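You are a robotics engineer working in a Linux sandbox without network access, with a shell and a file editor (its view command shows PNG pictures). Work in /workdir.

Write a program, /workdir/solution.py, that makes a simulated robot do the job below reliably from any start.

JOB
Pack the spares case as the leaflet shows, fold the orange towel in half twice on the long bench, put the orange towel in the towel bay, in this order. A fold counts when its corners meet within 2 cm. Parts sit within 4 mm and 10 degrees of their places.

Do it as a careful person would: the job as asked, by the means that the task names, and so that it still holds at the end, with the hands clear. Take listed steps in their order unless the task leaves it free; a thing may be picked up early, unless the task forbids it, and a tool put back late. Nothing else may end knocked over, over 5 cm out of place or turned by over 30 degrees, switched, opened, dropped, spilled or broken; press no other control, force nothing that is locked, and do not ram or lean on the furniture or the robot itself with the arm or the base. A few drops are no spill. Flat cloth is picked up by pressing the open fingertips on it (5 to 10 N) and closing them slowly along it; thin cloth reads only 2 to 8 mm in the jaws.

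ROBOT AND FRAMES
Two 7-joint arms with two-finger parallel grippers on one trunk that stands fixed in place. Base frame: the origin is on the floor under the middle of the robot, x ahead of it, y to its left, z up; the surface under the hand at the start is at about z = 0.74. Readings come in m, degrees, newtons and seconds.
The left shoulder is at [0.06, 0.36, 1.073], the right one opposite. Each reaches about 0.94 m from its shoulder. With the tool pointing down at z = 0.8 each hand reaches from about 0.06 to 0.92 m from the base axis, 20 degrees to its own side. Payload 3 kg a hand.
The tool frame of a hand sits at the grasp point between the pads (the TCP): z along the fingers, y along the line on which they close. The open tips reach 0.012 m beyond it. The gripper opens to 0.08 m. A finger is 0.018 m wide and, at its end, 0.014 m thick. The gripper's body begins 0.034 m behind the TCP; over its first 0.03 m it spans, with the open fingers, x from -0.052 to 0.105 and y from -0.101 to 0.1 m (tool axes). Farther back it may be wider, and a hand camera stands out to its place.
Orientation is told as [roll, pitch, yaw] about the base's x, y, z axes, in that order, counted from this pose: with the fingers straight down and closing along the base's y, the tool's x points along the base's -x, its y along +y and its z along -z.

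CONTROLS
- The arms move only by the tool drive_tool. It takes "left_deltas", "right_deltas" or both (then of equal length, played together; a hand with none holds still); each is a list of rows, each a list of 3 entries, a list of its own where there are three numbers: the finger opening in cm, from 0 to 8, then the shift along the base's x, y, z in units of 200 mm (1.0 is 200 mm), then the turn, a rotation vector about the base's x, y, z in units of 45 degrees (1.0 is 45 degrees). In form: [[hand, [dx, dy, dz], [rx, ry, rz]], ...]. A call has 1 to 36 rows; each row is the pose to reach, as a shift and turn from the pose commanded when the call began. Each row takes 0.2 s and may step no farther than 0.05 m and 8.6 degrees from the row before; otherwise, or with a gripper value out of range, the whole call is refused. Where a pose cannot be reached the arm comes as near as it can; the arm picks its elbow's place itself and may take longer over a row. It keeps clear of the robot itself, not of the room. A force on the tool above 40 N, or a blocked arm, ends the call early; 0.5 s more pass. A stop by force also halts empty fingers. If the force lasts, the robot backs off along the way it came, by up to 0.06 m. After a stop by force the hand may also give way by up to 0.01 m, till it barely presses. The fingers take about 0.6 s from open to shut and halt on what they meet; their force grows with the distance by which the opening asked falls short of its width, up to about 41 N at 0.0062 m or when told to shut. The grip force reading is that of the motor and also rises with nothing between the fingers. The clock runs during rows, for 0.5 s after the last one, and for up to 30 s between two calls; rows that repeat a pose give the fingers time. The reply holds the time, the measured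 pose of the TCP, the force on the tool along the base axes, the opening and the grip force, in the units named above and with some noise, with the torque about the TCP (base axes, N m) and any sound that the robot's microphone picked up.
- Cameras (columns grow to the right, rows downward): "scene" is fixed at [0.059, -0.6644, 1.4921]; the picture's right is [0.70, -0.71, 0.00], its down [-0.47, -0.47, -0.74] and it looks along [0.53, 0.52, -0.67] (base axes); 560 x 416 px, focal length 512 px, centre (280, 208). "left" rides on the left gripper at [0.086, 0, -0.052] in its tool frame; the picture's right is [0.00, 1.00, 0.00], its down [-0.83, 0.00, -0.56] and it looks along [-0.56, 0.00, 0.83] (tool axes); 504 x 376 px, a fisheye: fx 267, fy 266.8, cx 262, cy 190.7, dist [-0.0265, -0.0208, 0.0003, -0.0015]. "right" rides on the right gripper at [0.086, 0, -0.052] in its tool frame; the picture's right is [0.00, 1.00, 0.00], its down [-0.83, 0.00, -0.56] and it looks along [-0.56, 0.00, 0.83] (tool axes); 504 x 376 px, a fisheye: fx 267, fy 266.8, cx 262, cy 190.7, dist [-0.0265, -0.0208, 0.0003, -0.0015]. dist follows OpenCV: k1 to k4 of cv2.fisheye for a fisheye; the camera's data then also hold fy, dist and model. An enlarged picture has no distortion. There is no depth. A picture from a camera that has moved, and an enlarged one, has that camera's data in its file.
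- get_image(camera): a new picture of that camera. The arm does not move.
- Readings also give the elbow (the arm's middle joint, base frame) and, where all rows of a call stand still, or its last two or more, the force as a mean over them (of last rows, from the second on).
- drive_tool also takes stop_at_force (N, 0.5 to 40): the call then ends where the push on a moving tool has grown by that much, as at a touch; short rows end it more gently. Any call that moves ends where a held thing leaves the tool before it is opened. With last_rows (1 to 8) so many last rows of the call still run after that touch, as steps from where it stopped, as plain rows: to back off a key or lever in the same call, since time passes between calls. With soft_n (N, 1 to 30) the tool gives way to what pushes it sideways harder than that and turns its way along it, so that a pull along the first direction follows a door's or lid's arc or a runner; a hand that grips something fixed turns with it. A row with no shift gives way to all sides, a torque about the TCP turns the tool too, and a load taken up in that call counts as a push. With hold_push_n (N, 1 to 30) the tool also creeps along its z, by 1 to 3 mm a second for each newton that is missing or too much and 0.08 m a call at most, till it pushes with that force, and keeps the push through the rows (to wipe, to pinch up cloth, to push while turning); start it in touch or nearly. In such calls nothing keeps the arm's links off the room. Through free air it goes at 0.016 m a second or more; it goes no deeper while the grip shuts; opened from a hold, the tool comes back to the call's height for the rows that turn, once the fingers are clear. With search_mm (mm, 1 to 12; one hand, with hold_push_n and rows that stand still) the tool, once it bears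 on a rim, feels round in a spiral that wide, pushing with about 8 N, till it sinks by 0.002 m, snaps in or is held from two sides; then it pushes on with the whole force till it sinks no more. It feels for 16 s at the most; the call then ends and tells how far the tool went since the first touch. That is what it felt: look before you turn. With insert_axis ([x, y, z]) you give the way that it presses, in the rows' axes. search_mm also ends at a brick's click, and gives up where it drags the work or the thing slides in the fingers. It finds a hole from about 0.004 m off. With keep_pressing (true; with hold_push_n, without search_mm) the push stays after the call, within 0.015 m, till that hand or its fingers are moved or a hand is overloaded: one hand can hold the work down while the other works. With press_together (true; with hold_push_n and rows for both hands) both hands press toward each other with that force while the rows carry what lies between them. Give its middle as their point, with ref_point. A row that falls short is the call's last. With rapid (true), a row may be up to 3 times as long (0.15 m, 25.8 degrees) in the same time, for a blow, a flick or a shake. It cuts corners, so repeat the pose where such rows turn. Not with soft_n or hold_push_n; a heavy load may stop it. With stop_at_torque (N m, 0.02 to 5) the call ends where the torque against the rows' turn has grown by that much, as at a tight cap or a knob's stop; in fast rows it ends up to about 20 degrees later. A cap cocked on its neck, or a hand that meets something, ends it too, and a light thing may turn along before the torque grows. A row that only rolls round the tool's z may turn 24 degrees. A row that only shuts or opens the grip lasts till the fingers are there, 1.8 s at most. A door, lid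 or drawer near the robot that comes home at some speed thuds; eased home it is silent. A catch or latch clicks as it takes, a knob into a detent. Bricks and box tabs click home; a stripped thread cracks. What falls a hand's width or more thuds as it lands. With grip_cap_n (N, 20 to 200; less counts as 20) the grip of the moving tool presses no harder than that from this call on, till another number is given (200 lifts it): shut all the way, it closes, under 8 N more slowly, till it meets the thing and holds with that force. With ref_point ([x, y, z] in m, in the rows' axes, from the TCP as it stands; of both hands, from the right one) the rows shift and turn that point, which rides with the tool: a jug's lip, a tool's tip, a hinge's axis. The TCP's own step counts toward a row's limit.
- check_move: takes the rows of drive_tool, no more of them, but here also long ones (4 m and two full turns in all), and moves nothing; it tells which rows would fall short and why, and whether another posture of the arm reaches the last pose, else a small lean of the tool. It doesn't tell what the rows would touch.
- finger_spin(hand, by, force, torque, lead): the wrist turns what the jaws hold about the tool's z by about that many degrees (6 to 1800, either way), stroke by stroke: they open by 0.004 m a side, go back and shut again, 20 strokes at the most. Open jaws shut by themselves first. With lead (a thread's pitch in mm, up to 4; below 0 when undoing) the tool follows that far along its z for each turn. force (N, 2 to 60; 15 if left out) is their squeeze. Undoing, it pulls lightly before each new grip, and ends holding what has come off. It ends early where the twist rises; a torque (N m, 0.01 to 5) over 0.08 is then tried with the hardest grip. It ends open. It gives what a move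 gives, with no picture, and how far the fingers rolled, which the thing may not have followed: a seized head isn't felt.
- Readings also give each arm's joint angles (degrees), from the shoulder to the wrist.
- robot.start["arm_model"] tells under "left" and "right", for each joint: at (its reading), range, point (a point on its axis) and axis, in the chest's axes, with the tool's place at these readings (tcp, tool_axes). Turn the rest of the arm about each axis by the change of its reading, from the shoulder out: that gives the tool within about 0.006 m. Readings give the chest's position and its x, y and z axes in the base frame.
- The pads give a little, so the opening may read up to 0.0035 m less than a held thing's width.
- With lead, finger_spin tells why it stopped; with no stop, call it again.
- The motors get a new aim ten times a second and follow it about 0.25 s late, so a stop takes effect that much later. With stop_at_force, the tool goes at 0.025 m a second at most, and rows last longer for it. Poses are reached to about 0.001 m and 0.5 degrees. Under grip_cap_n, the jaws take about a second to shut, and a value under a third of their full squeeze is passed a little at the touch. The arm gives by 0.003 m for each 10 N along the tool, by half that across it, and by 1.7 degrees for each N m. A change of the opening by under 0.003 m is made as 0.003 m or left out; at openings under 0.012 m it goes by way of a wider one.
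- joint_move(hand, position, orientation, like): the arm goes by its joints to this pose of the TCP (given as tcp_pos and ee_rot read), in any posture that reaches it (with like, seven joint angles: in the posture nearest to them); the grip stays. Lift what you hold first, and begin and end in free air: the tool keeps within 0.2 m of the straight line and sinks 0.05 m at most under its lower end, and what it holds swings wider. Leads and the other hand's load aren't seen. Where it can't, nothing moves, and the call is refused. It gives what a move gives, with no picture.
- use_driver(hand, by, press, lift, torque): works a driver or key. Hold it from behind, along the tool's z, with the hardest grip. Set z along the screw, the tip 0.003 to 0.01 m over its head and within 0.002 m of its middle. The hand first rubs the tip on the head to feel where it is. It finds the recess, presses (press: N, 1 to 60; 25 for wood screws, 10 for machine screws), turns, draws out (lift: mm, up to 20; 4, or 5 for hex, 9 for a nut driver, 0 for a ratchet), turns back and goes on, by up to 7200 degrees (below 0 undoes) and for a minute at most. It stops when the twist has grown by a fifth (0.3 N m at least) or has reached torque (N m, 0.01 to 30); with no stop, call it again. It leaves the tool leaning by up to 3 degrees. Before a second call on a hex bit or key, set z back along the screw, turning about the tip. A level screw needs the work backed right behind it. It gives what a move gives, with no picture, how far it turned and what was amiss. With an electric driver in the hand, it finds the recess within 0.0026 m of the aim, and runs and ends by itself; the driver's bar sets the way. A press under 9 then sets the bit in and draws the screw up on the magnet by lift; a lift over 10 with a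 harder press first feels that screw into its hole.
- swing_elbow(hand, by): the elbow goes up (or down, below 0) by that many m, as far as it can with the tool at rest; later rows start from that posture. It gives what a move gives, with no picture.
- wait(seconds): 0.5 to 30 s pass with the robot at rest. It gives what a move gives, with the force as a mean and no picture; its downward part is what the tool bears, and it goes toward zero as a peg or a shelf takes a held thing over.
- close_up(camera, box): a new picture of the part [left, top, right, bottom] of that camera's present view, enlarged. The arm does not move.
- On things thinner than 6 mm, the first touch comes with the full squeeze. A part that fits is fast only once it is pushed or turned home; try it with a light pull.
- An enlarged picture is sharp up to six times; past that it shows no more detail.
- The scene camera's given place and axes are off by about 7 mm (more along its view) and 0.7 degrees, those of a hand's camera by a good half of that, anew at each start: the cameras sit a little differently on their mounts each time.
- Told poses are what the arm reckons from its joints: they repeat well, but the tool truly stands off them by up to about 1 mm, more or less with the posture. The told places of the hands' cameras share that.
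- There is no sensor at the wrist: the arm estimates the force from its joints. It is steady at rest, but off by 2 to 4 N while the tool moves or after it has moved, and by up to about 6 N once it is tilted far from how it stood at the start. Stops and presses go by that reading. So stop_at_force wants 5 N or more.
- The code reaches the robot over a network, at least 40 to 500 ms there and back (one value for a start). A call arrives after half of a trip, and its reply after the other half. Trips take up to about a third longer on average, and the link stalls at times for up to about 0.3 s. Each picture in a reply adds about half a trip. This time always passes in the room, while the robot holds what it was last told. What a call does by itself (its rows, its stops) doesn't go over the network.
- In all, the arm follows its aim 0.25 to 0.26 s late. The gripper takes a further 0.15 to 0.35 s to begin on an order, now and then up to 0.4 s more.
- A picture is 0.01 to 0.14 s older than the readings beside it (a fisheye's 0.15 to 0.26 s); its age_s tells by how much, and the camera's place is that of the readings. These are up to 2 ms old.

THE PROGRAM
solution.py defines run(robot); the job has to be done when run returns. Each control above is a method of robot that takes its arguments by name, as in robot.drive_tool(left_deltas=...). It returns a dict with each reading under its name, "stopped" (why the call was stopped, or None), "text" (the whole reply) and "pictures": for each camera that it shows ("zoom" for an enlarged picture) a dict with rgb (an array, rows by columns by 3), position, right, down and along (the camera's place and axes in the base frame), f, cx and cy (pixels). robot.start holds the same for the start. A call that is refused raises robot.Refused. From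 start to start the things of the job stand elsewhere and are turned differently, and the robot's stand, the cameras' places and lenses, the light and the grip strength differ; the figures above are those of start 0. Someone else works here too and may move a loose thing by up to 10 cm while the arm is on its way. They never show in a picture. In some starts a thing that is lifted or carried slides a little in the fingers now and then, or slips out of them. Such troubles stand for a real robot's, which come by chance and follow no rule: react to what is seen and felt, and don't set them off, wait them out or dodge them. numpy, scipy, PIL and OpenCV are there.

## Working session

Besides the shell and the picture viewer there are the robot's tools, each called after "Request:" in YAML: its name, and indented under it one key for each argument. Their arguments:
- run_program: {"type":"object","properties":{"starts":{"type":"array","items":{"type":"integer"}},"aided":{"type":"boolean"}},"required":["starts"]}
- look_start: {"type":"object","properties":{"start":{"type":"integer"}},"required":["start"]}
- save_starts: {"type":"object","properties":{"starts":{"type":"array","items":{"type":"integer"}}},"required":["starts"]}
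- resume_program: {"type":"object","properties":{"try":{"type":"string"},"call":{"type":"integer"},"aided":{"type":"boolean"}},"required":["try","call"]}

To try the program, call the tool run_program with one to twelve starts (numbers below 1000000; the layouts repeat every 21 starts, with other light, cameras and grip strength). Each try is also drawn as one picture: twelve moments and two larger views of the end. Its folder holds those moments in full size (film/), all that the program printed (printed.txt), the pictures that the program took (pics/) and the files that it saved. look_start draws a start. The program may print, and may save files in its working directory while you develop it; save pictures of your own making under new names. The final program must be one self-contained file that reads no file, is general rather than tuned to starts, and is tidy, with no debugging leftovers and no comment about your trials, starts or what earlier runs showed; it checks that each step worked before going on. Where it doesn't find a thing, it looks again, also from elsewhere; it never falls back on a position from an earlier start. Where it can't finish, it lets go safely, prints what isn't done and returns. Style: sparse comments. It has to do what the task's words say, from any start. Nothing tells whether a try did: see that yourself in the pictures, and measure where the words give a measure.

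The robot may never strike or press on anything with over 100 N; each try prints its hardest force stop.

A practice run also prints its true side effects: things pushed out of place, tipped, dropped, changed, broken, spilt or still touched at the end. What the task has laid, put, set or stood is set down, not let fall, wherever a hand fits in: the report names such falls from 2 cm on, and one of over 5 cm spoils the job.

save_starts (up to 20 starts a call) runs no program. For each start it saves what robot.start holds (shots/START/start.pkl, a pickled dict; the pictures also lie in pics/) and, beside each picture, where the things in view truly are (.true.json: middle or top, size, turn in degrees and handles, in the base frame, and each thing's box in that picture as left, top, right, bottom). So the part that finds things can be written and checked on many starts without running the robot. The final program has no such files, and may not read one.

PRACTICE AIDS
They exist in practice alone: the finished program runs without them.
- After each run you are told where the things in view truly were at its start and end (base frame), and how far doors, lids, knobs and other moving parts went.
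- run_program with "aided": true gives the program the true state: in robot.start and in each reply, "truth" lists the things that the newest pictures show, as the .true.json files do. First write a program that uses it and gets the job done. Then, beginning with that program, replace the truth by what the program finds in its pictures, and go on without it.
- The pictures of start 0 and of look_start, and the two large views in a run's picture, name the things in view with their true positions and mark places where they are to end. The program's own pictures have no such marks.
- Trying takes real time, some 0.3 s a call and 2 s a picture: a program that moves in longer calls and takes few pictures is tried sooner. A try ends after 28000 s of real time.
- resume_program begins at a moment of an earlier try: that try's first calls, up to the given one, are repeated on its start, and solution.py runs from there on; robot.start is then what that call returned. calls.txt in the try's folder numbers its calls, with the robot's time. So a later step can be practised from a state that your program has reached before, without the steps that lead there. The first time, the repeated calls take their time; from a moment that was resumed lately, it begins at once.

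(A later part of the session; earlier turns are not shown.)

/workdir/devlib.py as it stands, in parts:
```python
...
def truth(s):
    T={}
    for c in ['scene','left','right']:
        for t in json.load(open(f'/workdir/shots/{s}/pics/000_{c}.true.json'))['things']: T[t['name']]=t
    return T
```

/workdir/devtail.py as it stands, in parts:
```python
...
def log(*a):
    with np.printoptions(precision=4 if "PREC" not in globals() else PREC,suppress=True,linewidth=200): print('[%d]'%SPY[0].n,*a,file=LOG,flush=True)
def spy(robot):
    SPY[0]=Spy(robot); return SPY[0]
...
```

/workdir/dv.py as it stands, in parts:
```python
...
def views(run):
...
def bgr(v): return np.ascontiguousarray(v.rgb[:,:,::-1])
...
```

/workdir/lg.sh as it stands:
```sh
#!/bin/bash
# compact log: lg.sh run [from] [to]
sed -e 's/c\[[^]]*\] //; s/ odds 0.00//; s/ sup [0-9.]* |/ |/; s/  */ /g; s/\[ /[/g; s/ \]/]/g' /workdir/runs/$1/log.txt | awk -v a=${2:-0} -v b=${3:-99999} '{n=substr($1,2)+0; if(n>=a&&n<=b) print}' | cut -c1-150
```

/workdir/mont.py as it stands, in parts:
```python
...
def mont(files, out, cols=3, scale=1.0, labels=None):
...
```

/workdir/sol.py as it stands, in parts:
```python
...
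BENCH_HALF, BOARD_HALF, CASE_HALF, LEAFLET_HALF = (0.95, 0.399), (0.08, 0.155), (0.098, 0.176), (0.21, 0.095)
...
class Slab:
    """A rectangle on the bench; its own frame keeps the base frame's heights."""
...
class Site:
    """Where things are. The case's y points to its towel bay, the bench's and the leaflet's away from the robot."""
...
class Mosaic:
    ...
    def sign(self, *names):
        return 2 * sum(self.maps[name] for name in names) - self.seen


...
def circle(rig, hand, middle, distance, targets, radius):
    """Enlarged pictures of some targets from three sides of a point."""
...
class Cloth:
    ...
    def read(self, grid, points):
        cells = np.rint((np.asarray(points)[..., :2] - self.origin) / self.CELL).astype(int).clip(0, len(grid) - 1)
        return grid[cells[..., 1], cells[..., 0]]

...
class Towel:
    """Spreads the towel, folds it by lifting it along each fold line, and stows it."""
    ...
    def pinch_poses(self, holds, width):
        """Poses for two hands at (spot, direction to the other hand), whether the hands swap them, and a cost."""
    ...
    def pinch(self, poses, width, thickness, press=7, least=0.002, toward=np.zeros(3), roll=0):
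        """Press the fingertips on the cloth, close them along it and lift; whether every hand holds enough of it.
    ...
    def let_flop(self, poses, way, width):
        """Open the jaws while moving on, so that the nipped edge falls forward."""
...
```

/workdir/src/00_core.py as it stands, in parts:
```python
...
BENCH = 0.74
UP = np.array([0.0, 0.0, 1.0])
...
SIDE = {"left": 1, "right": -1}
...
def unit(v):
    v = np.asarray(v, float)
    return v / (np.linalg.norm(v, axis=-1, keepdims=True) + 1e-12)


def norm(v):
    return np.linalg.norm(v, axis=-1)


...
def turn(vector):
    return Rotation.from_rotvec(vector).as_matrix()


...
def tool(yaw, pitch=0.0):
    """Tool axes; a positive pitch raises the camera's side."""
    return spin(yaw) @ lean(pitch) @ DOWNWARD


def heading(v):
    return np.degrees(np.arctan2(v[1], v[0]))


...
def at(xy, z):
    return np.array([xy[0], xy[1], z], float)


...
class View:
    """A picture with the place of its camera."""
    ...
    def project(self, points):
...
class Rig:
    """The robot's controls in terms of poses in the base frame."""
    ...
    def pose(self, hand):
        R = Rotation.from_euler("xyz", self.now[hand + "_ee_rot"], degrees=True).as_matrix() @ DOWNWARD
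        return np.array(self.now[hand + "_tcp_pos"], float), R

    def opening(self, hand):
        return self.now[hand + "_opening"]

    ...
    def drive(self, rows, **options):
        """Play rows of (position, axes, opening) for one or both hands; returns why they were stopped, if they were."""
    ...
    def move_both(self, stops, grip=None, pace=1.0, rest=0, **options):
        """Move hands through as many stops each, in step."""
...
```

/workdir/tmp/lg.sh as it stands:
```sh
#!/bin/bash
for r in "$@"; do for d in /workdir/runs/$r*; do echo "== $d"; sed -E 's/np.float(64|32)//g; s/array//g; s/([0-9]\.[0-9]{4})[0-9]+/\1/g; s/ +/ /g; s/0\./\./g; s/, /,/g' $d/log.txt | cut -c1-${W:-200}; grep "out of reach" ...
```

```bash
cd /workdir && for r in runs/04[2-9]* runs/050*; do echo; echo == $r; cut -c1-200 $r/log.txt | grep -v '^ ' | tail -14; done; ./lg.sh 058_start1 320
```

```text
== runs/042_start9
[16] par {}
[22] look [[0.738, 0.145, 0.746], [0.468, 0.142, 0.744], [0.473, -0.13, 0.745], [0.74, -0.132, 0.745]] xy [0.267  0.27   0.272  0.277  0.3819 0.3861] 0.99
[22]   quad [0.2775 0.2699 0.2752 0.2736] 0.0046 0.0748 [0.0025 0.004  0.0055] [np.float64(0.96), np.float64(0.95), np.float64(0.91), np.float64(0.79)]
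[27] pinch {'left': [0.606, 0.124, 0.758], 'right': [0.607, -0.112, 0.758]} True [0.0041, 0.0041]
[31] lay (array([ 0.54 , -0.025,  0.74 ]), 15, 1, 0, 0.135, 0.035, 0.05, 45) True
[31] fold_once True
[39] look [[0.648, 0.105, 0.743], [0.648, 0.104, 0.753], [0.381, 0.034, 0.75], [0.382, 0.032, 0.743]] xy [0.001  0.0022 0.2756 0.2758 0.276  0.2763] 0.51
[39]   quad [0.2784 0.1379 0.2874 0.139 ] 0.0045 0.0389 [0.0095 0.011  0.017 ] [np.float64(0.09), np.float64(0.45), np.float64(0.42), np.float64(0.13)]
[39] F2 [[0.3982373064950314, -0.02975403545424136, 0.74], [-0.9680819101613223, -0.25063402644361077, 0.0]]
[44] pinch {'left': [0.645, 0.081, 0.758], 'right': [0.668, -0.007, 0.758]} True [0.0041, 0.0124]
[47] fold_again True
[55] look [[0.404, 0.038, 0.762], [0.376, 0.022, 0.762], [0.372, 0.024, 0.749], [0.373, 0.023, 0.743]] xy [0.0014 0.0032 0.0045 0.0322 0.0344 0.0349] 0.28
[55]   quad [0.1584 0.1418 0.1398 0.1428] 0.0056 0.0211 [0.0193 0.0238 0.0283] [np.float64(0.02), np.float64(0.03), np.float64(0.05), np.float64(0.07)]

== runs/043_start9
[16] par {}
[23] look [[0.648, 0.105, 0.743], [0.648, 0.104, 0.753], [0.381, 0.034, 0.75], [0.382, 0.032, 0.743]] xy [0.001  0.0022 0.2756 0.2758 0.276  0.2763] 0.51
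[23]   quad [0.2786 0.1382 0.2873 0.1399] 0.0048 0.039 [0.0101 0.0116 0.0161] [np.float64(0.14), np.float64(0.1), np.float64(0.38), np.float64(0.37)]
[23] F2 [[0.39782990021741454, -0.028594571055952648, 0.74], [-0.9693093027668063, -0.24584441332407664, 0.0]]
[28] pinch {'left': [0.645, 0.081, 0.758], 'right': [0.668, -0.007, 0.758]} True [0.0046, 0.0124]
[31] fold_again True
[38] look [[0.419, 0.046, 0.761], [0.388, 0.038, 0.758], [0.389, 0.037, 0.749], [0.389, 0.035, 0.743]] xy [0.0014 0.002  0.0032 0.0313 0.032  0.032 ] 0.27
[38]   quad [0.1594 0.1458 0.1369 0.1404] 0.0065 0.021 [0.0193 0.0238 0.0283] [np.float64(0.04), np.float64(0.07), np.float64(0.07), np.float64(0.02)]

== runs/044_start9
[16] par {'inset': 0.011, 'w': 0.05, 'short': 0.05}
[23] look [[0.648, 0.105, 0.743], [0.648, 0.104, 0.753], [0.381, 0.034, 0.75], [0.382, 0.032, 0.743]] xy [0.001  0.0022 0.2756 0.2758 0.276  0.2763] 0.51
[23]   quad [0.2782 0.1367 0.2871 0.1409] 0.005 0.0389 [0.0091 0.0106 0.0166] [np.float64(0.13), np.float64(0.11), np.float64(0.47), np.float64(0.48)]
[23] F2 [[0.3981635148585952, -0.0290820104216588, 0.74], [-0.9689276133977747, -0.2473444561501565, 0.0]]
[28] pinch {'left': [0.65, 0.082, 0.758], 'right': [0.673, -0.006, 0.758]} True [0.0038, 0.0043]
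[31] fold_again True
[39] look [[0.416, 0.041, 0.767], [0.39, 0.038, 0.753], [0.395, 0.044, 0.749], [0.392, 0.038, 0.743]] xy [0.002  0.0067 0.0078 0.0212 0.0242 0.0262] 0.27
[39]   quad [0.1557 0.142  0.1367 0.1416] 0.0049 0.0206 [0.0176 0.0236 0.0281] [np.float64(0.05), np.float64(0.05), np.float64(0.03), np.float64(0.05)]

== runs/045_start9
[6] {'w': 0.04, 'gap': 0.006, 'side': 0.025, 'roll': -7, 'press': 7, 'comp': 1, 'extra': 0, 'low': 0.044}
[11] before (0 0 3) (0 -1 9) (0 -3 18) (-31 -3 21) MAX 32 0.0597
[17] pinch {'left': [0.436, 0.025, 0.758]} True [0.003]
[19] pinched (-11 -1 3) (-14 -2 9) (-11 -3 15) (-60 -5 56) MAX 49 0.003
[24] pulled (-11 -1 3) (-13 -2 9) (-10 -3 15) (-27 -4 52) MAX 17 0.0032
[30] end (-11 -1 3) (-13 -2 9) (-10 -3 15) (-23 -8 25) MAX 14 0.0443
[34] before (-11 -1 3) (-13 -2 9) (-10 -3 15) (-23 -8 25) MAX 14 0.0443
[40] pinch {'left': [0.427, 0.028, 0.758]} True [0.0054]
[42] pinched (-17 -1 3) (-20 -2 9) (-36 7 20) (-49 -10 61) MAX 32 0.0054
[47] pulled (-12 -1 3) (-15 -2 9) (-23 7 14) (-37 -9 55) MAX 26 0.0054
[53] end (-12 -1 3) (-15 -3 9) (-12 -8 15) (-26 -11 25) MAX 17 0.0443

== runs/046_start9
[22] look [[0.416, 0.041, 0.767], [0.39, 0.038, 0.753], [0.395, 0.044, 0.749], [0.392, 0.038, 0.743]] xy [0.002  0.0067 0.0078 0.0212 0.0242 0.0262] 0.27
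[22]   quad [0.1484 0.1353 0.1312 0.1349] 0.0043 0.0187 [0.0178 0.0223 0.0268] [np.float64(0.06), np.float64(0.05), np.float64(0.05), np.float64(0.04)]
[22] top 0.022499999999999964 0.0024999999999999467 [[25.0, 5.0, 27.0], [-1.0, 2.0, 13.0], [5.0, -2.0, 9.0], [1.0, 3.0, 3.0]] MAX 0.02617250465660477
[27] pinch {'left': [0.43, 0.019, 0.758]} True [0.0067]
[37] look [[0.382, 0.037, 0.776], [0.36, 0.019, 0.743], [0.395, 0.043, 0.747], [0.392, 0.038, 0.743]] xy [0.0058 0.01   0.0143 0.0284 0.0372 0.0424] 0.26
[37]   quad [0.1671 0.1405 0.1142 0.1364] 0.0199 0.0186 [0.0163 0.0238 0.0463] [np.float64(0.01), np.float64(0.05), np.float64(0.05), np.float64(0.0), np.float64(0.01)]
[37] top 0.025999999999999968 0.003999999999999948 [[30.0, 12.0, 36.0], [5.0, 16.0, 3.0], [44.0, 13.0, 7.0], [40.0, 16.0, 3.0]] MAX 0.04243819034784591
[42] pinch {'left': [0.404, 0.014, 0.758]} True [0.0078]
[52] look [[0.34, 0.023, 0.761], [0.324, 0.007, 0.743], [0.359, 0.031, 0.748], [0.358, 0.03, 0.743]] xy [0.0014 0.0193 0.0206 0.0226 0.041  0.0424] 0.27
[52]   quad [0.1627 0.1319 0.1219 0.1369] 0.0161 0.0183 [0.0204 0.0234 0.0444] [np.float64(0.05), np.float64(0.05), np.float64(0.02)]
[52] top 0.021499999999999964 -5.551115123125783e-17 [[22.0, 6.0, 21.0], [2.0, 11.0, 3.0], [42.0, 10.0, 8.0], [41.0, 10.0, 3.0]] MAX 0.04243819034784587

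== runs/047_start9
[6] {'less': 0.002, 'w': 0.04, 'inset': 0.007, 'side': 0.022, 'press': 7, 'low': 0.044}
[10] before (0 0 3) (-4 -5 9) (1 0 13) (-23 3 27) MAX 26 0.0599
[16] pinch {'right': [0.446, 0.028, 0.758]} True [0.0043]
[19] pulled (-2 -1 3) (-6 -5 8) (-1 0 12) (-42 0 30) MAX 40 0.0599
[25] before (-2 -1 3) (-6 -5 8) (-1 -1 13) (-20 -4 20) MAX 19 0.0599
[31] pinch {'right': [0.441, 0.034, 0.758]} True [0.0086]
[34] pulled (-2 -2 3) (-8 -8 10) (-30 -5 15) (-42 -3 31) MAX 39 0.0599
[40] end (-2 -2 3) (-7 -7 9) (-27 -4 14) (-24 -7 33) MAX 25 0.0599

== runs/048_start9
[6] {'less': 0.013, 'w': 0.04, 'gap': 0.007, 'side': 0.022, 'press': 6, 'low': 0.044, 'roll': -1}
[10] before (0 0 3) (-4 -5 9) (1 0 13) (-23 3 27) MAX 26 0.0599
[16] pinch {'left': [0.433, 0.025, 0.758]} True [0.0073]
[19] pulled (2 0 3) (-1 -5 7) (-1 -3 13) (-14 5 60) MAX 18 0.0073
[25] before (2 0 3) (-1 -5 7) (-2 -5 13) (6 0 45) MAX 9 0.0456

== runs/049_start9
[6] {'less': 0.024, 'w': 0.04, 'gap': 0.007, 'side': 0.022, 'press': 6, 'low': 0.044, 'roll': -1}
[10] before (0 0 3) (-4 -5 9) (1 0 13) (-23 3 27) MAX 26 0.0599
[16] pinch {'left': [0.433, 0.025, 0.758]} True [0.0081]
[19] pulled (0 -1 3) (-4 -6 10) (-24 -1 14) (-25 6 65) MAX 27 0.0081
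[25] before (0 -1 3) (-4 -6 9) (-21 -4 14) (-5 1 53) MAX 22 0.0462
[31] pinch {'left': [0.415, 0.022, 0.758]} True [0.0081]
[34] pulled (-4 -1 4) (-16 -6 28) (-29 -1 29) (-27 -2 64) MAX 24 0.0081
[40] end (-5 -2 3) (-5 -4 8) (-15 -5 13) (-4 -6 44) MAX 11 0.0462

== runs/050_start9
[7] {'less': 0.024, 'w': 0.04, 'gap': 0.007, 'side': 0.022, 'press': 6, 'low': 0.044, 'roll': -1}
[11] before (0 0 3) (0 -1 9) (0 -3 18) (-31 -3 21) MAX 32 0.0597
[17] pinch {'left': [0.436, 0.029, 0.758]} True [0.0049]
[20] pulled (1 0 3) (0 -1 9) (2 -1 15) (-20 -9 50) MAX 24 0.0049
[26] before (1 0 3) (0 -1 9) (2 -1 16) (-14 -8 20) MAX 18 0.0462
[32] pinch {'left': [0.419, 0.024, 0.758]} True [0.0038]
[35] pulled (4 2 3) (3 1 9) (5 1 15) (-20 -11 52) MAX 29 0.0038
[41] end (4 2 3) (3 1 9) (5 1 15) (-12 -7 21) MAX 19 0.0459
[325] LOOK 2 t=695 [0.535 -0.072] sides [281 133 282 140] stray 8 TRUE d [3 5 271 274 275 277] z [5 10 11 4]
[325] is_strip True
[329] pinch False [('l', [0.642, 0.011], 0.0493), ('r', [0.671, -0.074], 0.05)]
[329] fold_again False
[335] LOOK 2 t=722 [0.533 -0.075] sides [278 133 280 139] stray 6 TRUE d [3 5 271 274 275 277] z [5 10 11 4]
[335] is_strip True
[340] pinch True [('l', [0.639, 0.008], 0.0109), ('r', [0.668, -0.078], 0.0073)]
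[343] fold_again True
[350] LOOK 4 t=755 [0.467 -0.099] sides [139 138 152 140] stray 6 TRUE d [3 4 4 14 14 17] z [3 9 12 21]
[350] gap 15.1 [15. 1.5]
[355] pinch True [('l', [0.436, -0.155], 0.0073)]
[365] LOOK 4 t=790 [0.453 -0.109] sides [136 136 148 140] stray 6 TRUE d [5 7 9 14 14 19] z [3 8 5 23]
[365] gap 7.1 [7. 1.]
[365] FOLDED t=790
[371] case sup 0.59 shift [0.5 0.8] 0.06 [-0.1 2.2]
[375] pinch True [('r', [0.452, -0.108], 0.0196)]
[379] stow None
[385] LOOK 4 t=833 [0.678 -0.455] sides [146 135 152 138] stray 10 TRUE d [6 8 9 14 17 19] z [8 13 10 26]
[385] gap 11.2 [11. 2.]
[385] in_bay True
[385] put_away True
[385] INSPECT
[391] case sup 0.48 shift [1.4 -0.3] 0.07 [1.2 2.]
[391] confirm line spool tilt 0.3 sc 1.07 con 0.82 m 0.55 odds 0.05 | err [2.3 1.9 1.5] ttilt 0
[391] confirm seal pot tilt 0.2 sc 0.97 con 0.82 m 0.30 odds 0.05 | err [2.3 2.1 1.7] ttilt 0
[391] confirm grease pot tilt 0.5 sc 1.04 con 0.81 m 0.50 odds 0.05 | err [1.6 2.1 1.3] ttilt 0
[391] confirm mouthpiece tilt 0.1 sc 1.17 con 0.79 m 0.92 odds 0.05 | err [1.7 2.3 2.5] ttilt 0
[391] confirm marker beacon tilt 0.4 sc 0.83 con 0.68 m 0.33 odds 0.05 | err [2. 2.2 2.1] ttilt 0
[391] confirm defog bottle tilt 0.1 sc 1.01 con 0.72 m 0.63 odds 0.05 | err [1.3 2.2 1.5] ttilt 0
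[391] confirm valve insert tilt 0.0 sc 0.78 con 0.78 m -0.09 odds 0.05 | err [2.5 1.4 -0.9] ttilt 0
[391] confirm valve stopper tilt 0.0 sc 0.55 con 0.51 m -0.00 odds 0.05 | err [0.8 2.3 0.8] ttilt 0
[391] confirm inflator nipple tilt 0.1 sc 0.52 con 0.35 m 0.31 odds 0.05 | err [3.3 1. 0.9] ttilt 0
[391] confirm torch battery tilt 0.2 sc 0.91 con 0.69 m 0.48 odds 0.05 | err [-0.4 1.2 1.2] ttilt 0
[391] INSPECTED [] t=845
[391] END linesp 0.4/0 sealpo 1.2/0 greapo 1.9/0 moutmo 2.1/0 markbe 1.4/0 defobo 0.8/0 valvin 1.0/0 valvst 0.2/0 inflni 2.5/0 torcba 1.3/0
[393] END linesp 0.4/0 sealpo 1.2/0 greapo 1.9/0 moutmo 2.1/0 markbe 1.4/0 defobo 0.8/0 valvin 1.0/0 valvst 0.2/0 inflni 2.5/0 torcba 1.3/0
[393] END towel TRUE d [6 8 9 14 17 19] z [8 13 10 26] t 853.2 real 2102.8270621299744
```

```bash
cd /workdir && cat dv.py mont.py; cat exp_t13.py exp_t19.py exp_t20.py exp_t21.py; cat src/30_site.py
```

```text
import pickle, glob, cv2, numpy as np
from mont import mont
import sol
def folder(run): return run if run.startswith('/') else sorted(glob.glob('/workdir/runs/'+run+'*'),key=len)[0]
def views(run):
    run=folder(run)
    out=[]; f=open(run+'/views.pkl','rb')
    while True:
        try: r=pickle.load(f)
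        except EOFError: break
        d=r['data']; d['rgb']=cv2.imdecode(d['rgb'],1); v=sol.View(d,r['mount'])
        v.hand,v.tool,v.opening,v.n,v.truth,v.by,v.aim,v.radius=r['hand'],r['tool'],r['opening'],r['n'],r['truth'],r['by'],r['centre'],r['radius']
        out.append(v)
    return out
def bgr(v): return np.ascontiguousarray(v.rgb[:,:,::-1])
def shape_of(name): return [s for s in sol.SHAPES if name.endswith(s.name)][0]
def overlay(part,v,size=200,half=None,draw=True):
    d=sol.norm(v.eye-part.centre); half=half or max(part.shape.height/2,part.shape.radius)*1.25+.004; h=v.focal[0]*half/d
    u=v.project(part.centre); k=size/2/h
    im=cv2.warpAffine(bgr(v),np.array([[k,0,size/2-k*u[0]],[0,k,size/2-k*u[1]]]),(size,size),flags=cv2.INTER_CUBIC)
    if draw:
      P,_=part.outline(v.eye)
      for q in (v.project(part.world(P))-u)*k+size/2: cv2.circle(im,(int(q[0]*16),int(q[1]*16)),10,(0,255,0) if part.shape.key!='green' else (0,0,255),-1,cv2.LINE_AA,4)
    return im
def calibrated(s,run='010'):
    V=views(f'/workdir/runs/{run}_start{s}')
    for h,ks in (('left',(2,4,6)),('right',(3,5,7))):
        m,_=sol.fit_mount([V[k] for k in ks])
        for v in V:
            if v.hand==h: v.remount(m); sol.hide_hand(v); v.mount=m
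    return V
def topview(v,P=None,half=.24,size=300,marks=True):
    P=v.aim if P is None else P; g=np.linspace(half,-half,size); X,Y=np.meshgrid(P[0]+g,P[1]+g,indexing='ij')
    im=np.ascontiguousarray(v.sample(bgr(v),v.project(np.dstack([X,Y,0*X+.746]))))
    if marks and 'orange towel' in v.truth:
        for k,c in enumerate(v.truth['orange towel']['own_corners']):
            q=v.eye+(c-v.eye)*(v.eye[2]-.746)/(v.eye[2]-c[2]); cv2.circle(im,(int((P[1]+half-q[1])/2/half*size),int((P[0]+half-q[0])/2/half*size)),3,(0,255,0) if c[2]<.746 else (255,0,0),1)
    return im
def clothpic(c,v,size=400,half=.24):
    im=topview(v,c.centre,half,size); P=c.centre
    px=lambda q: (int((P[1]+half-q[1])/2/half*size),int((P[0]+half-q[0])/2/half*size))
    g=np.linspace(half,-half,size); X,Y=np.meshgrid(P[0]+g,P[1]+g,indexing='ij'); W=np.dstack([X,Y])
    H=cv2.applyColorMap(np.uint8((c.read(c.height,W)/.03).clip(0,1)*255),cv2.COLORMAP_JET)*c.read(c.mask,W)[...,None]
    for k in c.corners:
        for w,l in zip(k.ways,k.lengths): cv2.line(H,px(k.point),px(k.point+w*l),(255,255,255) if k.score>.3 else (110,110,110),1)
        cv2.putText(H,'%.2f'%k.score,px(k.point-.02*k.inward+[0,.02,0]),0,.4,(255,255,255),1)
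    cv2.putText(H,'%.4f %s'%(c.area,c.whole),(3,12),0,.4,(255,255,255),1)
    return np.hstack([im,H])
def cloths(run,by='look'):
    V=[v for v in views(run) if v.by==by]
    for v in V: sol.hide_hand(v)
    return [(sol.Cloth(V[i:i+3],V[i].aim,.0042*{.24:1,.27:1,.2:2}.get(V[i].radius,4)),V[i+2]) for i in range(0,len(V)-2,3)]
def tsite(T):
    S=lambda n,half,k='centre': sol.Slab(T[n][k],T[n]['yaw'],half) if n in T else None
    return sol.Site(S('long bench',sol.BENCH_HALF,'top'),S('spares board',sol.BOARD_HALF),S('yellow spares case',sol.CASE_HALF),S('spares leaflet',sol.LEAFLET_HALF),{})

def surveyed(run):
    V=views(run); M={}
    for h in sol.SIDE:
        M[h],sup=sol.fit_mount([v for v in V[:6] if v.hand==h])
        for v in V:
            if v.hand==h: v.remount(M[h]); sol.hide_hand(v); v.sup=sup
    return V,M

def dataset(s):
    run,site,M=pickle.load(open('/workdir/tmp/sites.pkl','rb'))[s]; V=views(run)
    for v in V: v.remount(M[v.hand]); sol.hide_hand(v)
    return V,site,V[-1].truth
def tpart(T,sh): return [t for n,t in T.items() if n.endswith(sh.name)][0]
LAYOUTS=[s for s in range(21) if s!=2]
import sys, cv2, numpy as np
def mont(files, out, cols=3, scale=1.0, labels=None):
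    ims=[cv2.imread(f) if isinstance(f,str) else f for f in files]
    h=max(i.shape[0] for i in ims); w=max(i.shape[1] for i in ims)
    rows=(len(ims)+cols-1)//cols
    M=np.zeros((rows*h,cols*w,3),np.uint8)
    for k,i in enumerate(ims):
        i=i.copy()
        if labels: cv2.putText(i,str(labels[k]),(3,15),0,0.5,(0,255,255),1)
        M[k//cols*h:k//cols*h+i.shape[0],k%cols*w:k%cols*w+i.shape[1]]=i
    if scale!=1: M=cv2.resize(M,None,fx=scale,fy=scale,interpolation=cv2.INTER_AREA if scale<1 else cv2.INTER_CUBIC)
    cv2.imwrite(out,M)
if __name__=='__main__':
    mont(sys.argv[4:],sys.argv[1],int(sys.argv[2]),float(sys.argv[3]),[f.split('/')[-1] for f in sys.argv[4:]])
exec(open('/workdir/exp_cloth.py').read())
import os
def nextpar():
    Q=eval(open('/workdir/tmp/queue.txt').read())
    for i,q in enumerate(Q):
        try: os.mkdir('/workdir/tmp/q/%d'%i); return q
        except FileExistsError: pass
def shot(robot,P,half=55):
    d=robot.get_image(camera='scene')['pictures']['scene']; u,v=View(d).project(P).astype(int).tolist()
    z=robot.close_up(camera='scene',box=[u-half,v-half,u+half,v+half])['pictures']['zoom']; cv2.imwrite('s%03d.jpg'%robot.n,z['rgb'][:,:,::-1])
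def run(robot):
    robot=spy(robot); rig=Rig(robot); site=true_site(robot)
    tw=Towel(rig,site,np.array(robot.T['orange towel']['centre']))
    q=nextpar(); P.update(q); log('par',q)
    c=tw.look(.2)
    d=rig.drive; k=[0]
    def d2(rows,**o):
        r=d(rows,**o)
        if 'hold_push_n' in o or k[0]:
            k[0]+=1
            if k[0] in(1,3,4): shot(robot,c.centre+.03*UP); C=np.array(robot.T['orange towel']['own_corners']); log(k[0],(C*1000).round().tolist(),rig.pose('right')[0])
        return r
    rig.drive=d2
    tw.fold_again(c); rig.drive=d; c2=tw.look(.16); shot(robot,c.centre+.03*UP)
exec(open('/workdir/exp_t13.py').read())
def run(robot):
    robot=spy(robot); rig=Rig(robot); calibrate(rig); site=true_site(robot)
    tw=Towel(rig,site,np.array(robot.T['orange towel']['centre']))
    q=nextpar(); P.update(q); log('par',q)
    c=tw.look()
    if c.area>.06: tw.fold_once(c); c=tw.look(.2)
    tw.fold_again(c); c=tw.look(.16); rig.park('right'); shot(robot,c.centre)
exec(open('/workdir/exp_t13.py').read())
def run(robot):
    robot=spy(robot); rig=Rig(robot); site=true_site(robot); tw=Towel(rig,site,None); q=nextpar(); log(q); rig.park('right')
    def cs():
        robot.get_image(camera='scene'); robot.get_image(camera='left'); return np.array(robot.T['orange towel']['own_corners'])
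    C=cs(); way=unit([-.968,-.2506,0]); side=-np.cross(UP,way); order=np.argsort(C[:,2]); o=at(C[order[0]],BENCH)
    def st(tag):
        C=cs()[order]; Q=(C-o)@spin(heading(way))*1000
        log(tag,' '.join('(%d %d %d)'%tuple(q) for q in Q),'MAX %d'%norm(Q[:,None,:2]-Q[:,:2]).max(),rig.opening('left')); shot(robot,o-.06*way-.06*side+.02*UP); return C
    for k in range(2):
        C=st('before'); e=(C[:3].mean(0)-C[3])@way; w=q['w']; h='left'
        p=at(C[3]+(.003+q['gap']-w/2)*way-q['side']*side,BENCH+.018); R=turn(np.radians(q['roll'])*np.cross(UP,-way))@tool(heading(-side))
        tw.pinch({h:(p,R)},w,.024,q['press'],0,-way*q['comp']); st('pinched'); z=rig.pose(h)[0][2]
        rig.move(h,(at(p+(e+q['extra']-(w/2-.005))*way,BENCH+q['low']),R),pace=.2,rest=1); st('pulled')
        p=rig.pose(h)[0]; rig.drive({h:[(p+s*way,R,g) for s,g in zip([0,0,.004,.009,.014,.018,.018],[.014,.024,.034,.044,.044,.044,.044])]}); rig.move(h,rig.over(h),rest=2); st('end')
PREC=0
exec(open('/workdir/exp_t13.py').read())
def run(robot):
    robot=spy(robot); rig=Rig(robot); site=true_site(robot); rig.park('right'); P.update(nextpar()); log(P)
    tw=Towel(rig,site,None); way=unit([-.968,-.2506,0]); side=-np.cross(UP,way)
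    def cs():
        robot.get_image(camera='scene'); robot.get_image(camera='left'); return np.array(robot.T['orange towel']['own_corners'])
    C=cs(); order=np.argsort(C[:,2]); o=at(C[order[0]],BENCH)
    def st(tag):
        C=cs()[order]; Q=(C-o)@spin(heading(way))*1000
        log(tag,' '.join('(%d %d %d)'%tuple(q) for q in Q),'MAX %d'%norm(Q[:,None,:2]-Q[:,:2]).max(),rig.opening('left')); shot(robot,o-.06*way-.06*side+.02*UP); return C
    lf=tw.let_flop
    def lf2(*a): st('pulled'); return lf(*a)
    tw.let_flop=lf2
    for k in range(2):
        C=st('before'); c=at(C[:3].mean(0),BENCH)+.002*way+.003*side
        if k and norm(C[:,None,:2]-C[:,:2]).max()<.017: return
        tw.tug(c,-way,-side,(c-C[3])@way-.001,(c-C[3])@side-.002)
    st('end')
# ---------------------------------------------------------------- the bench and what stands on it

BENCH_HALF, BOARD_HALF, CASE_HALF, LEAFLET_HALF = (0.95, 0.399), (0.08, 0.155), (0.098, 0.176), (0.21, 0.095)
BOARD_TOP, FLOOR, FOAM, RIM = BENCH + 0.008, BENCH + 0.005, BENCH + 0.017, BENCH + 0.03
BAY, FOAM_MIDDLE, FOAM_HALF = np.array([0, 0.082, FLOOR]), np.array([0, -0.091, 0]), np.array([0.094, 0.08])


class Slab:
    """A rectangle on the bench; its own frame keeps the base frame's heights."""

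    def __init__(self, centre, yaw, half):
        self.centre, self.yaw, self.half = at(centre, 0), yaw, np.array(half)
        self.axes = spin(yaw)

    def world(self, points):
        return np.asarray(points) @ self.axes.T + self.centre

    def local(self, points):
        return (points - self.centre) @ self.axes

    def distance(self, points):
        d = np.abs(self.local(points)[..., :2]) - self.half
        return norm(np.maximum(d, 0)) + np.minimum(d.max(-1), 0)

    def corners(self, z):
        return self.world(box_corners([*-self.half, z], [*self.half, z]))

    def border(self, z, spacing=0.008):
        return self.world(rounded_box(*self.half, 0.002, spacing)[0] + z * UP)


class Site:
    """Where things are. The case's y points to its towel bay, the bench's and the leaflet's away from the robot."""

    def __init__(self, bench, board, case, leaflet, wood):
        self.bench, self.board, self.case, self.leaflet, self.wood = bench, board, case, leaflet, wood
        self.parts = {}
        self.towel = np.zeros((0, 3))

    def seat(self, shape):
        """A shape in its pocket."""
        return Part(shape, self.case.world(at(shape.pocket, FLOOR + shape.height / 2)), self.case.axes)

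    def seated(self, part):
        seat = self.seat(part.shape)
        askew = 0 if part.shape.round else 90 - abs(90 - angle(part.axes[:, 0], seat.axes[:, 0]))
        return norm(part.centre - seat.centre) < 0.005 and max(part.tilt(), askew) < 7

    def leaflet_face(self):
        return self.leaflet.world([[x, -0.095 + 0.134 * t, BENCH + 0.265 * t]
                                   for x in np.linspace(-0.21, 0.21, 22) for t in np.linspace(0, 1, 16)])

    def leaflet_hull(self):
        return self.leaflet.world([[x, y, z] for x in (-0.225, 0.225)
                                   for y, z in ((-0.105, BENCH), (0.11, BENCH), (0.04, BENCH + 0.28))])

    def obstacles(self, without=None):
        divider = [[x, -0.009, RIM] for x in np.arange(-0.09, 0.1, 0.008)]
        points = [self.case.border(RIM), self.case.border(RIM - 0.012), self.case.world(divider)]
        if self.leaflet:
            points.append(self.leaflet_face())
        return np.concatenate(points + [part.skin() for shape, part in self.parts.items() if shape is not without])

    def room(self, points):
        """The distance to the nearest thing that stands on the bench, or to its edge."""
        slabs = [slab.distance(points) for slab in (self.board, self.case, self.leaflet) if slab]
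        return np.min(slabs + [-self.bench.distance(points)], axis=0)

    def spots(self, spacing=0.015):
        """A grid of free points on the bench in front of the robot."""
        grid = np.array([[x, y, BENCH] for x in np.arange(0.3, 0.85, spacing) for y in np.arange(-0.4, 0.3, spacing)])
        return grid[self.room(grid) > 0.03]
```

```bash
cd /workdir && cat > tmp/c1.py <<'EOF'
import sys; sys.path.insert(0,'/workdir')
from dv import *
ims=[];labs=[]
for a in sys.argv[1:]:
    run,ns=a.split(':'); V=views(run)
    for n in map(int,ns.split(',')):
        vs=[v for v in V if n-5<v.n<=n]
        for v in vs[:1]+vs[-1:]:
            im=bgr(v).copy()
            for c in v.truth['orange towel']['own_corners']:
                u=v.project(np.array(c)); cv2.circle(im,(int(u[0]),int(u[1])),2,(0,255,0),-1)
            ims.append(im); labs.append('%s %d'%(run,v.n))
mont(ims,'/workdir/tmp/o.png',4,.75,labs)
EOF
python3 tmp/c1.py 059_start10:97,113,129 058_start1:335,350,365
```

```text
(no output)
```

View /workdir/tmp/o.png

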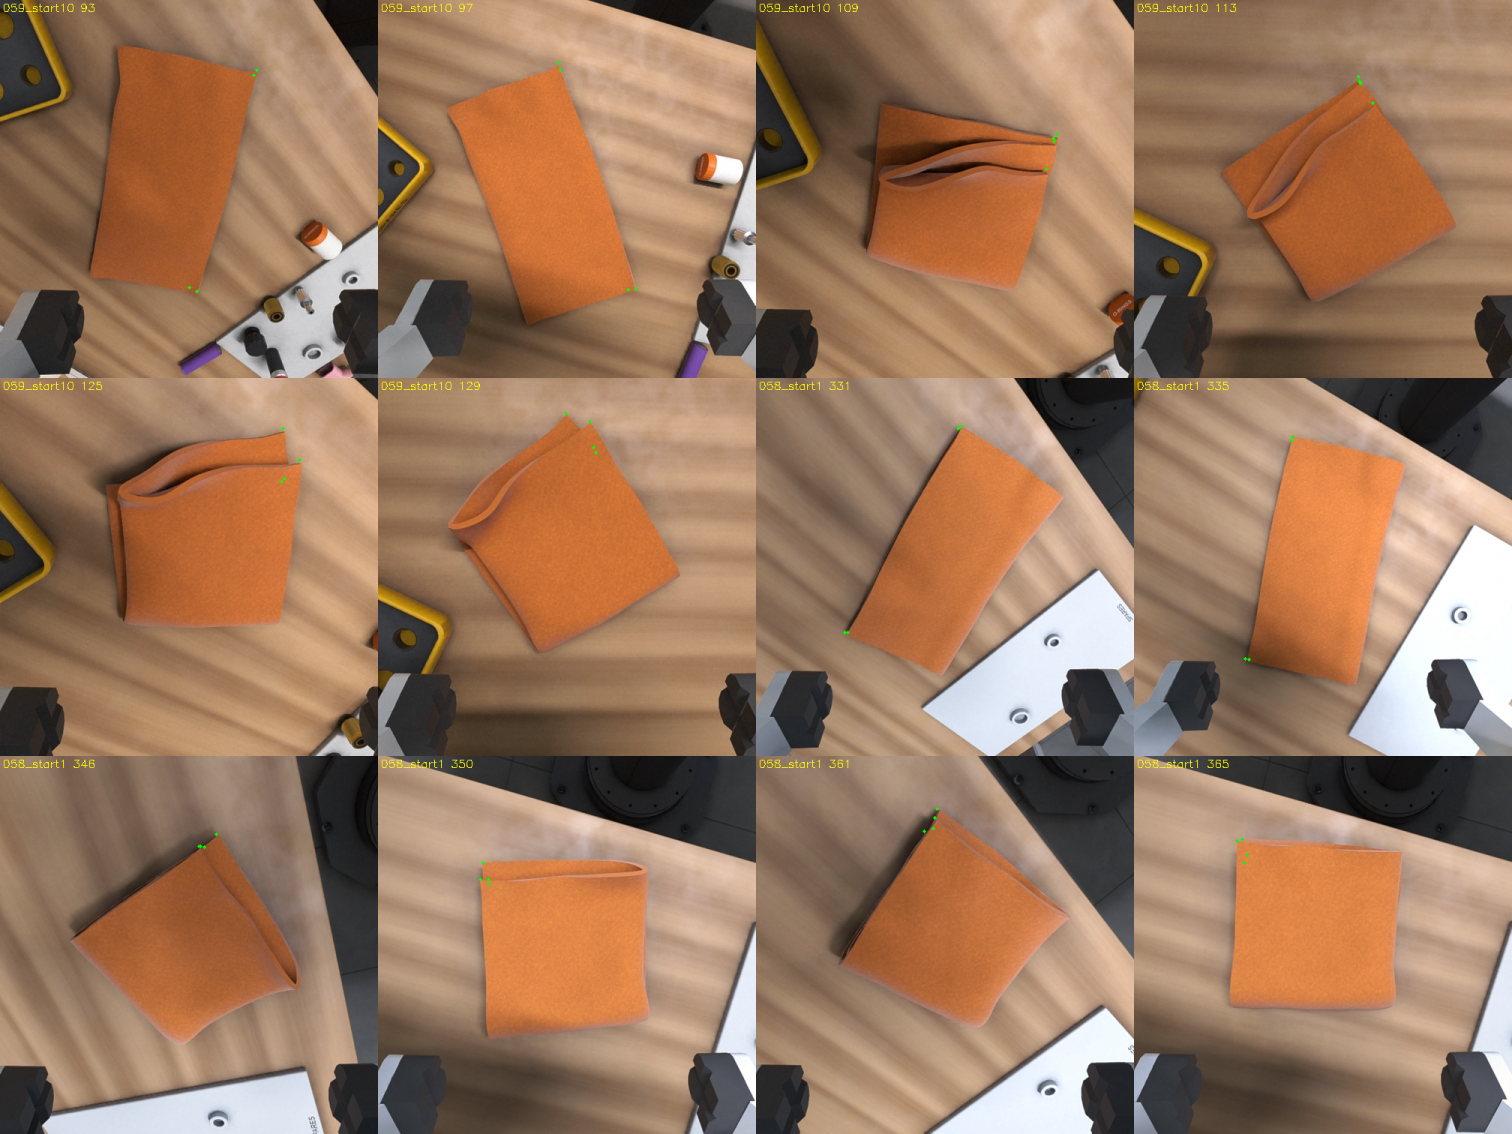

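```bash
cd /workdir && cat exp_cloth.py | head -40; cat build.py; sed -n 112,122p runs/042_start9/calls.txt | cut -c1-200; cat runs/044_start9/drive.txt | tail -12 | cut -c1-420
```

```text
def true_site(robot):
    for c in ('scene','left','right'): robot.get_image(camera=c)
    T=robot.T; S=lambda n,half,k='centre': Slab(T[n][k],T[n]['yaw'],half) if n in T else None
    return Site(S('long bench',BENCH_HALF,'top'),S('spares board',BOARD_HALF),S('yellow spares case',CASE_HALF),S('spares leaflet',LEAFLET_HALF))
def corners(tag=''):
    t=SPY[0].T['orange towel']; C=np.array(t['own_corners']); D=norm(C[:,None,:2]-C[:,:2])
    log(tag,C.tolist(),'xy',np.sort(D[np.triu_indices(4,1)]),t['lies_open']); return C
def traced(cls,*names):
    for name in names:
        def wrapit(f,name=name):
            def g(*a,**k):
                r=f(*a,**k)
                if name=='look': corners('look'); q,s=r.quad(); log('  quad',norm(q-np.roll(q,1,0)),round(s,4),round(r.area,4),np.percentile(r.height[r.mask],[8,50,92]),[round(c.score,2) for c in r.corners])
                elif name=='pinch': log(name,{h:np.round(p,3).tolist() for h,(p,R) in a[1].items()},r,[a[0].rig.opening(h) for h in a[1]])
                elif name=='lay': log(name,a[1:],r)
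                else: log(name,r)
                return r
            return g
        setattr(cls,name,wrapit(getattr(cls,name)))
traced(Towel,'look','pinch','lay','spread_by_edge','spread_by_tip','fold_once','fold_again','stow','is_strip','gap','top_corner')
_ec=Towel.end_cost
def _ec2(self,near,far,span):
    if sys._getframe(1).f_code.co_name=='fold_again': log('F2',[far.tolist(),unit(far-near).tolist()])
    return _ec(self,near,far,span)
Towel.end_cost=_ec2
import sys,glob
def build(tail=None,out='/workdir/solution.py'):
    s='\n\n'.join(open(f).read().strip('\n')+'\n' for f in sorted(glob.glob('/workdir/src/*.py')))
    open('/workdir/sol.py','w').write(s)
    if tail: s+='\n\n'+open('/workdir/devtail.py').read()+'\n\n'+open('/workdir/packlog.py').read()+'\n\n'+open(tail).read()
    open(out,'w').write(s)
if __name__=='__main__':
    if len(sys.argv)>1 and sys.argv[1]=='lib': build(None,'/dev/null')
    else: build(sys.argv[1] if len(sys.argv)>1 else None)
112 270.7 s drive_tool
113 275.6 s drive_tool
114 277.0 s drive_tool
115 281.4 s drive_tool
116 286.3 s drive_tool
117 288.9 s drive_tool
118 290.4 s drive_tool
119 295.0 s drive_tool
120 298.0 s joint_move
121 300.7 s drive_tool
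122 301.0 s close_up
25 324.9 [('l', 3, [0.6504, 0.0822, 0.7581], [-8.0, -11.9, -74.1], [-0.7, -0.3, 2.1], 0.05, 0.1, [-8.4, 52.5, 33.2, 101.1, -20.7, 34.4, -43.9])] {'stop_at_force': 6} stopped in row 3 (left hand): the force on the tool changed by as much as was asked; the commanded pose now lies on the row's line, as far along as the tool got 
26 327.0 [('r', 3, [0.6727, -0.0064, 0.7587], [8.0, -12.2, 102.6], [0.6, -0.2, 0.5], 0.05, 0.1, [34.4, 56.3, -9.4, 78.6, 27.4, 53.3, -92.6])] {'stop_at_force': 6} stopped in row 3 (right hand): the force on the tool changed by as much as was asked; the commanded pose now lies on the row's line, as far along as the tool got 
27 331.1 [('l', 13, [0.6344, 0.077, 0.7574], [-18.7, -11.5, -71.6], [4.4, -0.1, 11.1], 0.0041, 33.3, [-11.1, 55.8, 37.2, 97.1, -14.9, 44.9, -47.1]), ('r', 13, [0.655, -0.0082, 0.7582], [18.9, -11.1, 100.4], [2.8, 2.1, 11.1], 0.0046, 33.2, [32.8, 60.1, -8.8, 70.3, 25.1, 67.9, -88.1])] {'hold_push_n': 12}  
28 332.7 [('l', 4, [0.6301, 0.0759, 0.7764], [-9.3, -11.8, -74.1], [1.0, -0.3, 0.0], 0.0038, 33.5, [-9.7, 49.0, 35.1, 105.3, -19.2, 35.0, -43.4]), ('r', 4, [0.6513, -0.0095, 0.776], [8.9, -12.0, 102.4], [-1.1, 0.8, -0.9], 0.0043, 33.1, [35.0, 51.1, -8.8, 85.3, 26.6, 52.5, -92.1])] {}  
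29 334.9 [('l', 7, [0.4348, 0.0269, 0.7821], [-8.0, -12.0, -73.9], [-1.5, -3.4, 0.0], 0.0038, 32.8, [-2.6, 32.4, 36.0, 137.9, -19.4, 12.9, -27.4]), ('r', 7, [0.4572, -0.0607, 0.7813], [8.2, -11.9, 102.9], [-0.3, 2.9, -1.3], 0.0043, 33.2, [40.6, 25.9, -4.5, 132.1, 34.3, 29.4, -98.4])] {}  
30 337.2 [('l', 8, [0.4074, 0.02, 0.7819], [-8.0, -11.6, -73.8], [-1.2, 0.8, -0.3], 0.0599, 0.1, [0.1, 30.7, 35.5, 141.0, -19.3, 10.8, -24.5]), ('r', 8, [0.4299, -0.0681, 0.7827], [8.0, -11.6, 102.6], [-0.1, -1.7, -1.4], 0.0599, 0.0, [41.0, 23.0, -3.1, 137.4, 35.8, 26.4, -98.5])] {}  
31 338.4 [('l', 2, [0.4073, 0.0207, 0.8408], [-7.8, -11.9, -74.2], [0.4, 0.2, -0.3], 0.0599, 0.1, [-12.6, 22.6, 50.1, 143.7, -12.0, 17.4, -29.0]), ('r', 2, [0.4297, -0.0686, 0.8423], [8.2, -12.1, 102.6], [-0.2, 0.4, -2.6], 0.0599, 0.0, [42.1, 13.5, -5.6, 139.7, 29.5, 33.0, -92.6])] {}  
32 342.1 [('l', 13, [0.469, 0.4997, 1.0309], [-0.5, 0.0, -24.9], [-0.1, -1.7, -0.3], 0.0599, 0.1, [-136.0, 33.7, 120.7, 141.4, -32.2, 61.8, -18.7])] {}  
34 348.1 [('r', 8, [0.4275, -0.074, 0.9812], [-8.1, 9.2, 84.2], [0.6, -0.4, -0.6], 0.0799, 0.0, [44.7, -6.0, -3.4, 139.9, -16.8, 48.6, -32.1])] {}  
36 351.4 [('r', 11, [0.3941, -0.0157, 0.9815], [-6.7, 9.1, 25.3], [-1.3, -0.6, 0.8], 0.0799, 0.1, [45.5, 0.8, 1.3, 129.6, -3.4, 60.5, 23.0])] {}  
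38 353.8 [('r', 6, [0.4862, -0.005, 0.959], [1.1, 28.6, 30.8], [-0.5, 0.7, -2.0], 0.0799, 0.1, [42.7, 25.1, -5.2, 98.2, 6.5, 85.1, 4.7])] {}  
40 359.4 [('r', 12, [0.4697, -0.4995, 1.0304], [0.2, 0.0, 25.2], [-0.6, -0.8, -1.4], 0.0799, 0.0, [16.8, -20.4, -34.6, 142.9, -13.8, 55.1, -33.3])] {}  
```

```bash
cd /workdir && cat > exp_u.py <<'EOF'
import os
PREC=0
def nextpar():
    Q=eval(open('/workdir/tmp/queue.txt').read())
    for i,q in enumerate(Q):
        try: os.mkdir('/workdir/tmp/q/%d'%i); return q
        except FileExistsError: pass
def true_site(robot):
    robot.get_image(camera='scene')
    T=robot.T; S=lambda n,half,k='centre': Slab(T[n][k],T[n]['yaw'],half) if n in T else None
    return Site(S('long bench',BENCH_HALF,'top'),S('spares board',BOARD_HALF),S('yellow spares case',CASE_HALF),S('spares leaflet',LEAFLET_HALF),{})
def shot(robot,P,half=55):
    u,v=View(robot.scene).project(P).astype(int).tolist()
    z=robot.close_up(camera='scene',box=[u-half,v-half,u+half,v+half])['pictures']['zoom']; cv2.imwrite('s%03d.jpg'%robot.n,z['rgb'][:,:,::-1])
def cs(robot):
    r=robot.get_image(camera='scene'); robot.scene=r['pictures']['scene']
    if not any(t['name']=='orange towel' for t in r['truth']): robot.get_image(camera='left')
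    return np.array(robot.T['orange towel']['own_corners'])
class Strip:
    """truth: frame with x along way (toward the stationary end), y toward the open side"""
    def __init__(s,robot,toward_robot=True):
        s.robot=robot; C=cs(robot); o=np.argsort(C[:,0]*(1 if toward_robot else -1)); st,mv=o[:2],o[2:]
        st=st[np.argsort(C[st,2])]; mv=mv[np.argsort(-C[mv,2])]; s.order=np.r_[st,mv]
        s.way=unit((C[st].mean(0)-C[mv].mean(0))*[1,1,0]); s.side=np.cross(UP,s.way); s.side*=np.sign((C.mean(0)-robot.T['orange towel']['centre'])@s.side)
        s.o=at(C[st[0]],BENCH); s.F=np.array([s.way,s.side,UP]).T
    def st(s,tag,rig=None,pic=False,at_=-.08):
        C=cs(s.robot)[s.order]; Q=(C-s.o)@s.F*1000
        log(tag,' '.join('(%d %d %d)'%tuple(np.round(q)) for q in Q),'MAX %d'%norm(Q[:,None,:2]-Q[:,:2]).max(),rig and [rig.opening(h) for h in SIDE])
        if pic: shot(s.robot,s.o+at_*s.way-.06*s.side+.02*UP,65)
        return C
def shift_top(tw,S,C,q):
    rig=tw.rig; way,side=S.way,S.side; a,b=at(C[1],BENCH),at(C[2],BENCH)
    spots=[a-q['inset']*way-q['deep']*side,b+q['inset']*way-q['deep']*side]
    poses,_,_=tw.pinch_poses([(spots[0],-way),(spots[1],way)],q['sw'])
    tw.pinch(poses,q['sw'],.012,q['spress'],0,-side); S.st(' top pinched',rig)
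    P0={h:rig.pose(h) for h in SIDE}; h=q['lift']
    stops=[(0,h-.025,-.008),(q['s'],h-.025,-.008),(q['s'],q['low']-.025,0)]
    rig.move_both({k:[(p+s*way+z*UP+y*side,poses[k][1]) for s,z,y in stops] for k,(p,R) in P0.items()},pace=.4,rest=1); S.st(' top laid',rig,q.get('pics'),-.137)
    tw.let_flop({k:(rig.pose(k)[0],poses[k][1]) for k in SIDE},side,.044); return S.st('shifted',rig)
def end_poses(middle,way,span,roll):
    across=np.cross(UP,way)*np.sign(way[0])
    return {hand:(middle+side*span/2*across,turn(np.radians(roll)*np.cross(UP,way))@tool(heading(-side*across),-12)) for hand,side in SIDE.items()}
def f2(tw,S,C,q):
    rig=tw.rig; way,side=S.way,S.side
    far=at(C[0],BENCH)-.067*side+.002*way; near=at(C[3],BENCH)-.067*side-.002*way; span=.09
    poses=end_poses(near+q['in2']*way+.018*UP,way,span,q['roll0'])
    for h,(p,R) in poses.items():
        if (p-near)@side<0: poses[h]=(p+q['spine']*way,R)
    tw.pinch(poses,q['w'],.012,q['press'],0,way,q['dip']); S.st(' pinched',rig,q.get('pics'),-.25)
    start=(rig.pose('left')[0]+rig.pose('right')[0])/2; end=far-q['short']*way+q['z']*UP
    t=np.linspace(0,1,7)[1:,None]
    arc=start+(.3-.3*np.cos(np.pi*t)+.4*t)*(end-start)+q['arc']*np.sin(np.pi*t)*UP
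    arc=[end_poses(m,way,span,q['roll0']+k*(q['roll']-q['roll0'])) for m,k in zip(arc,t[:,0])]
    for stop in arc:
        for h,(p,R) in stop.items():
            if (p-near)@side<0: stop[h]=(p-q['spine']*way*q.get('keep',1),R)
    r=rig.move_both({h:[s[h] for s in arc] for h in SIDE},rest=1); S.st(' laid %s'%r,rig,q.get('pics'))
    openings=np.r_[np.linspace(.014,q['open'],5),q['open'],q['open']]; shifts=np.r_[0,openings[:-1]-.008]
    rig.drive({h:[(p+s*(q['go']*way+q['rise']*UP),R,g) for s,g in zip(shifts,openings)] for h,(p,R) in arc[-1].items()})
    rig.move_both({h:[(rig.pose(h)[0]+.07*UP,R)] for h,(p,R) in arc[-1].items()},rest=2)
    return S.st('END',rig,True)
D0=dict(s=0,inset=.022,deep=.03,sw=.04,spress=6,lift=.035,low=.006, in2=.012,roll0=-8,dip=-11,w=.05,press=12,spine=0,short=.04,z=.044,arc=.062,roll=30,open=.05,go=.45,rise=.25,back=True)
def run(robot):
    robot=spy(robot); rig=Rig(robot); site=true_site(robot); site.towel=np.zeros((1,3)); tw=Towel(rig,site)
    d=nextpar(); q={**D0,**d}; log(d); S=Strip(robot,q['back']); C=S.st('start')
    if q['s']: C=shift_top(tw,S,C,q)
    f2(tw,S,C,q)
EOF
cat > uq.sh <<'EOF'
#!/bin/bash
rm -rf /workdir/tmp/q/*; echo "$1" > /workdir/tmp/queue.txt
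EOF
cat > ul.sh <<'EOF'
#!/bin/bash
for r in "$@"; do echo "== $r"; grep -v ' pinch \|unwind' /workdir/runs/$r*/log.txt | cut -c1-170; done
EOF
chmod +x uq.sh ul.sh; python3 build.py exp_u.py; ./uq.sh "[dict(pics=1),dict(s=.012,pics=1)]"
```

```text
(no output)
```

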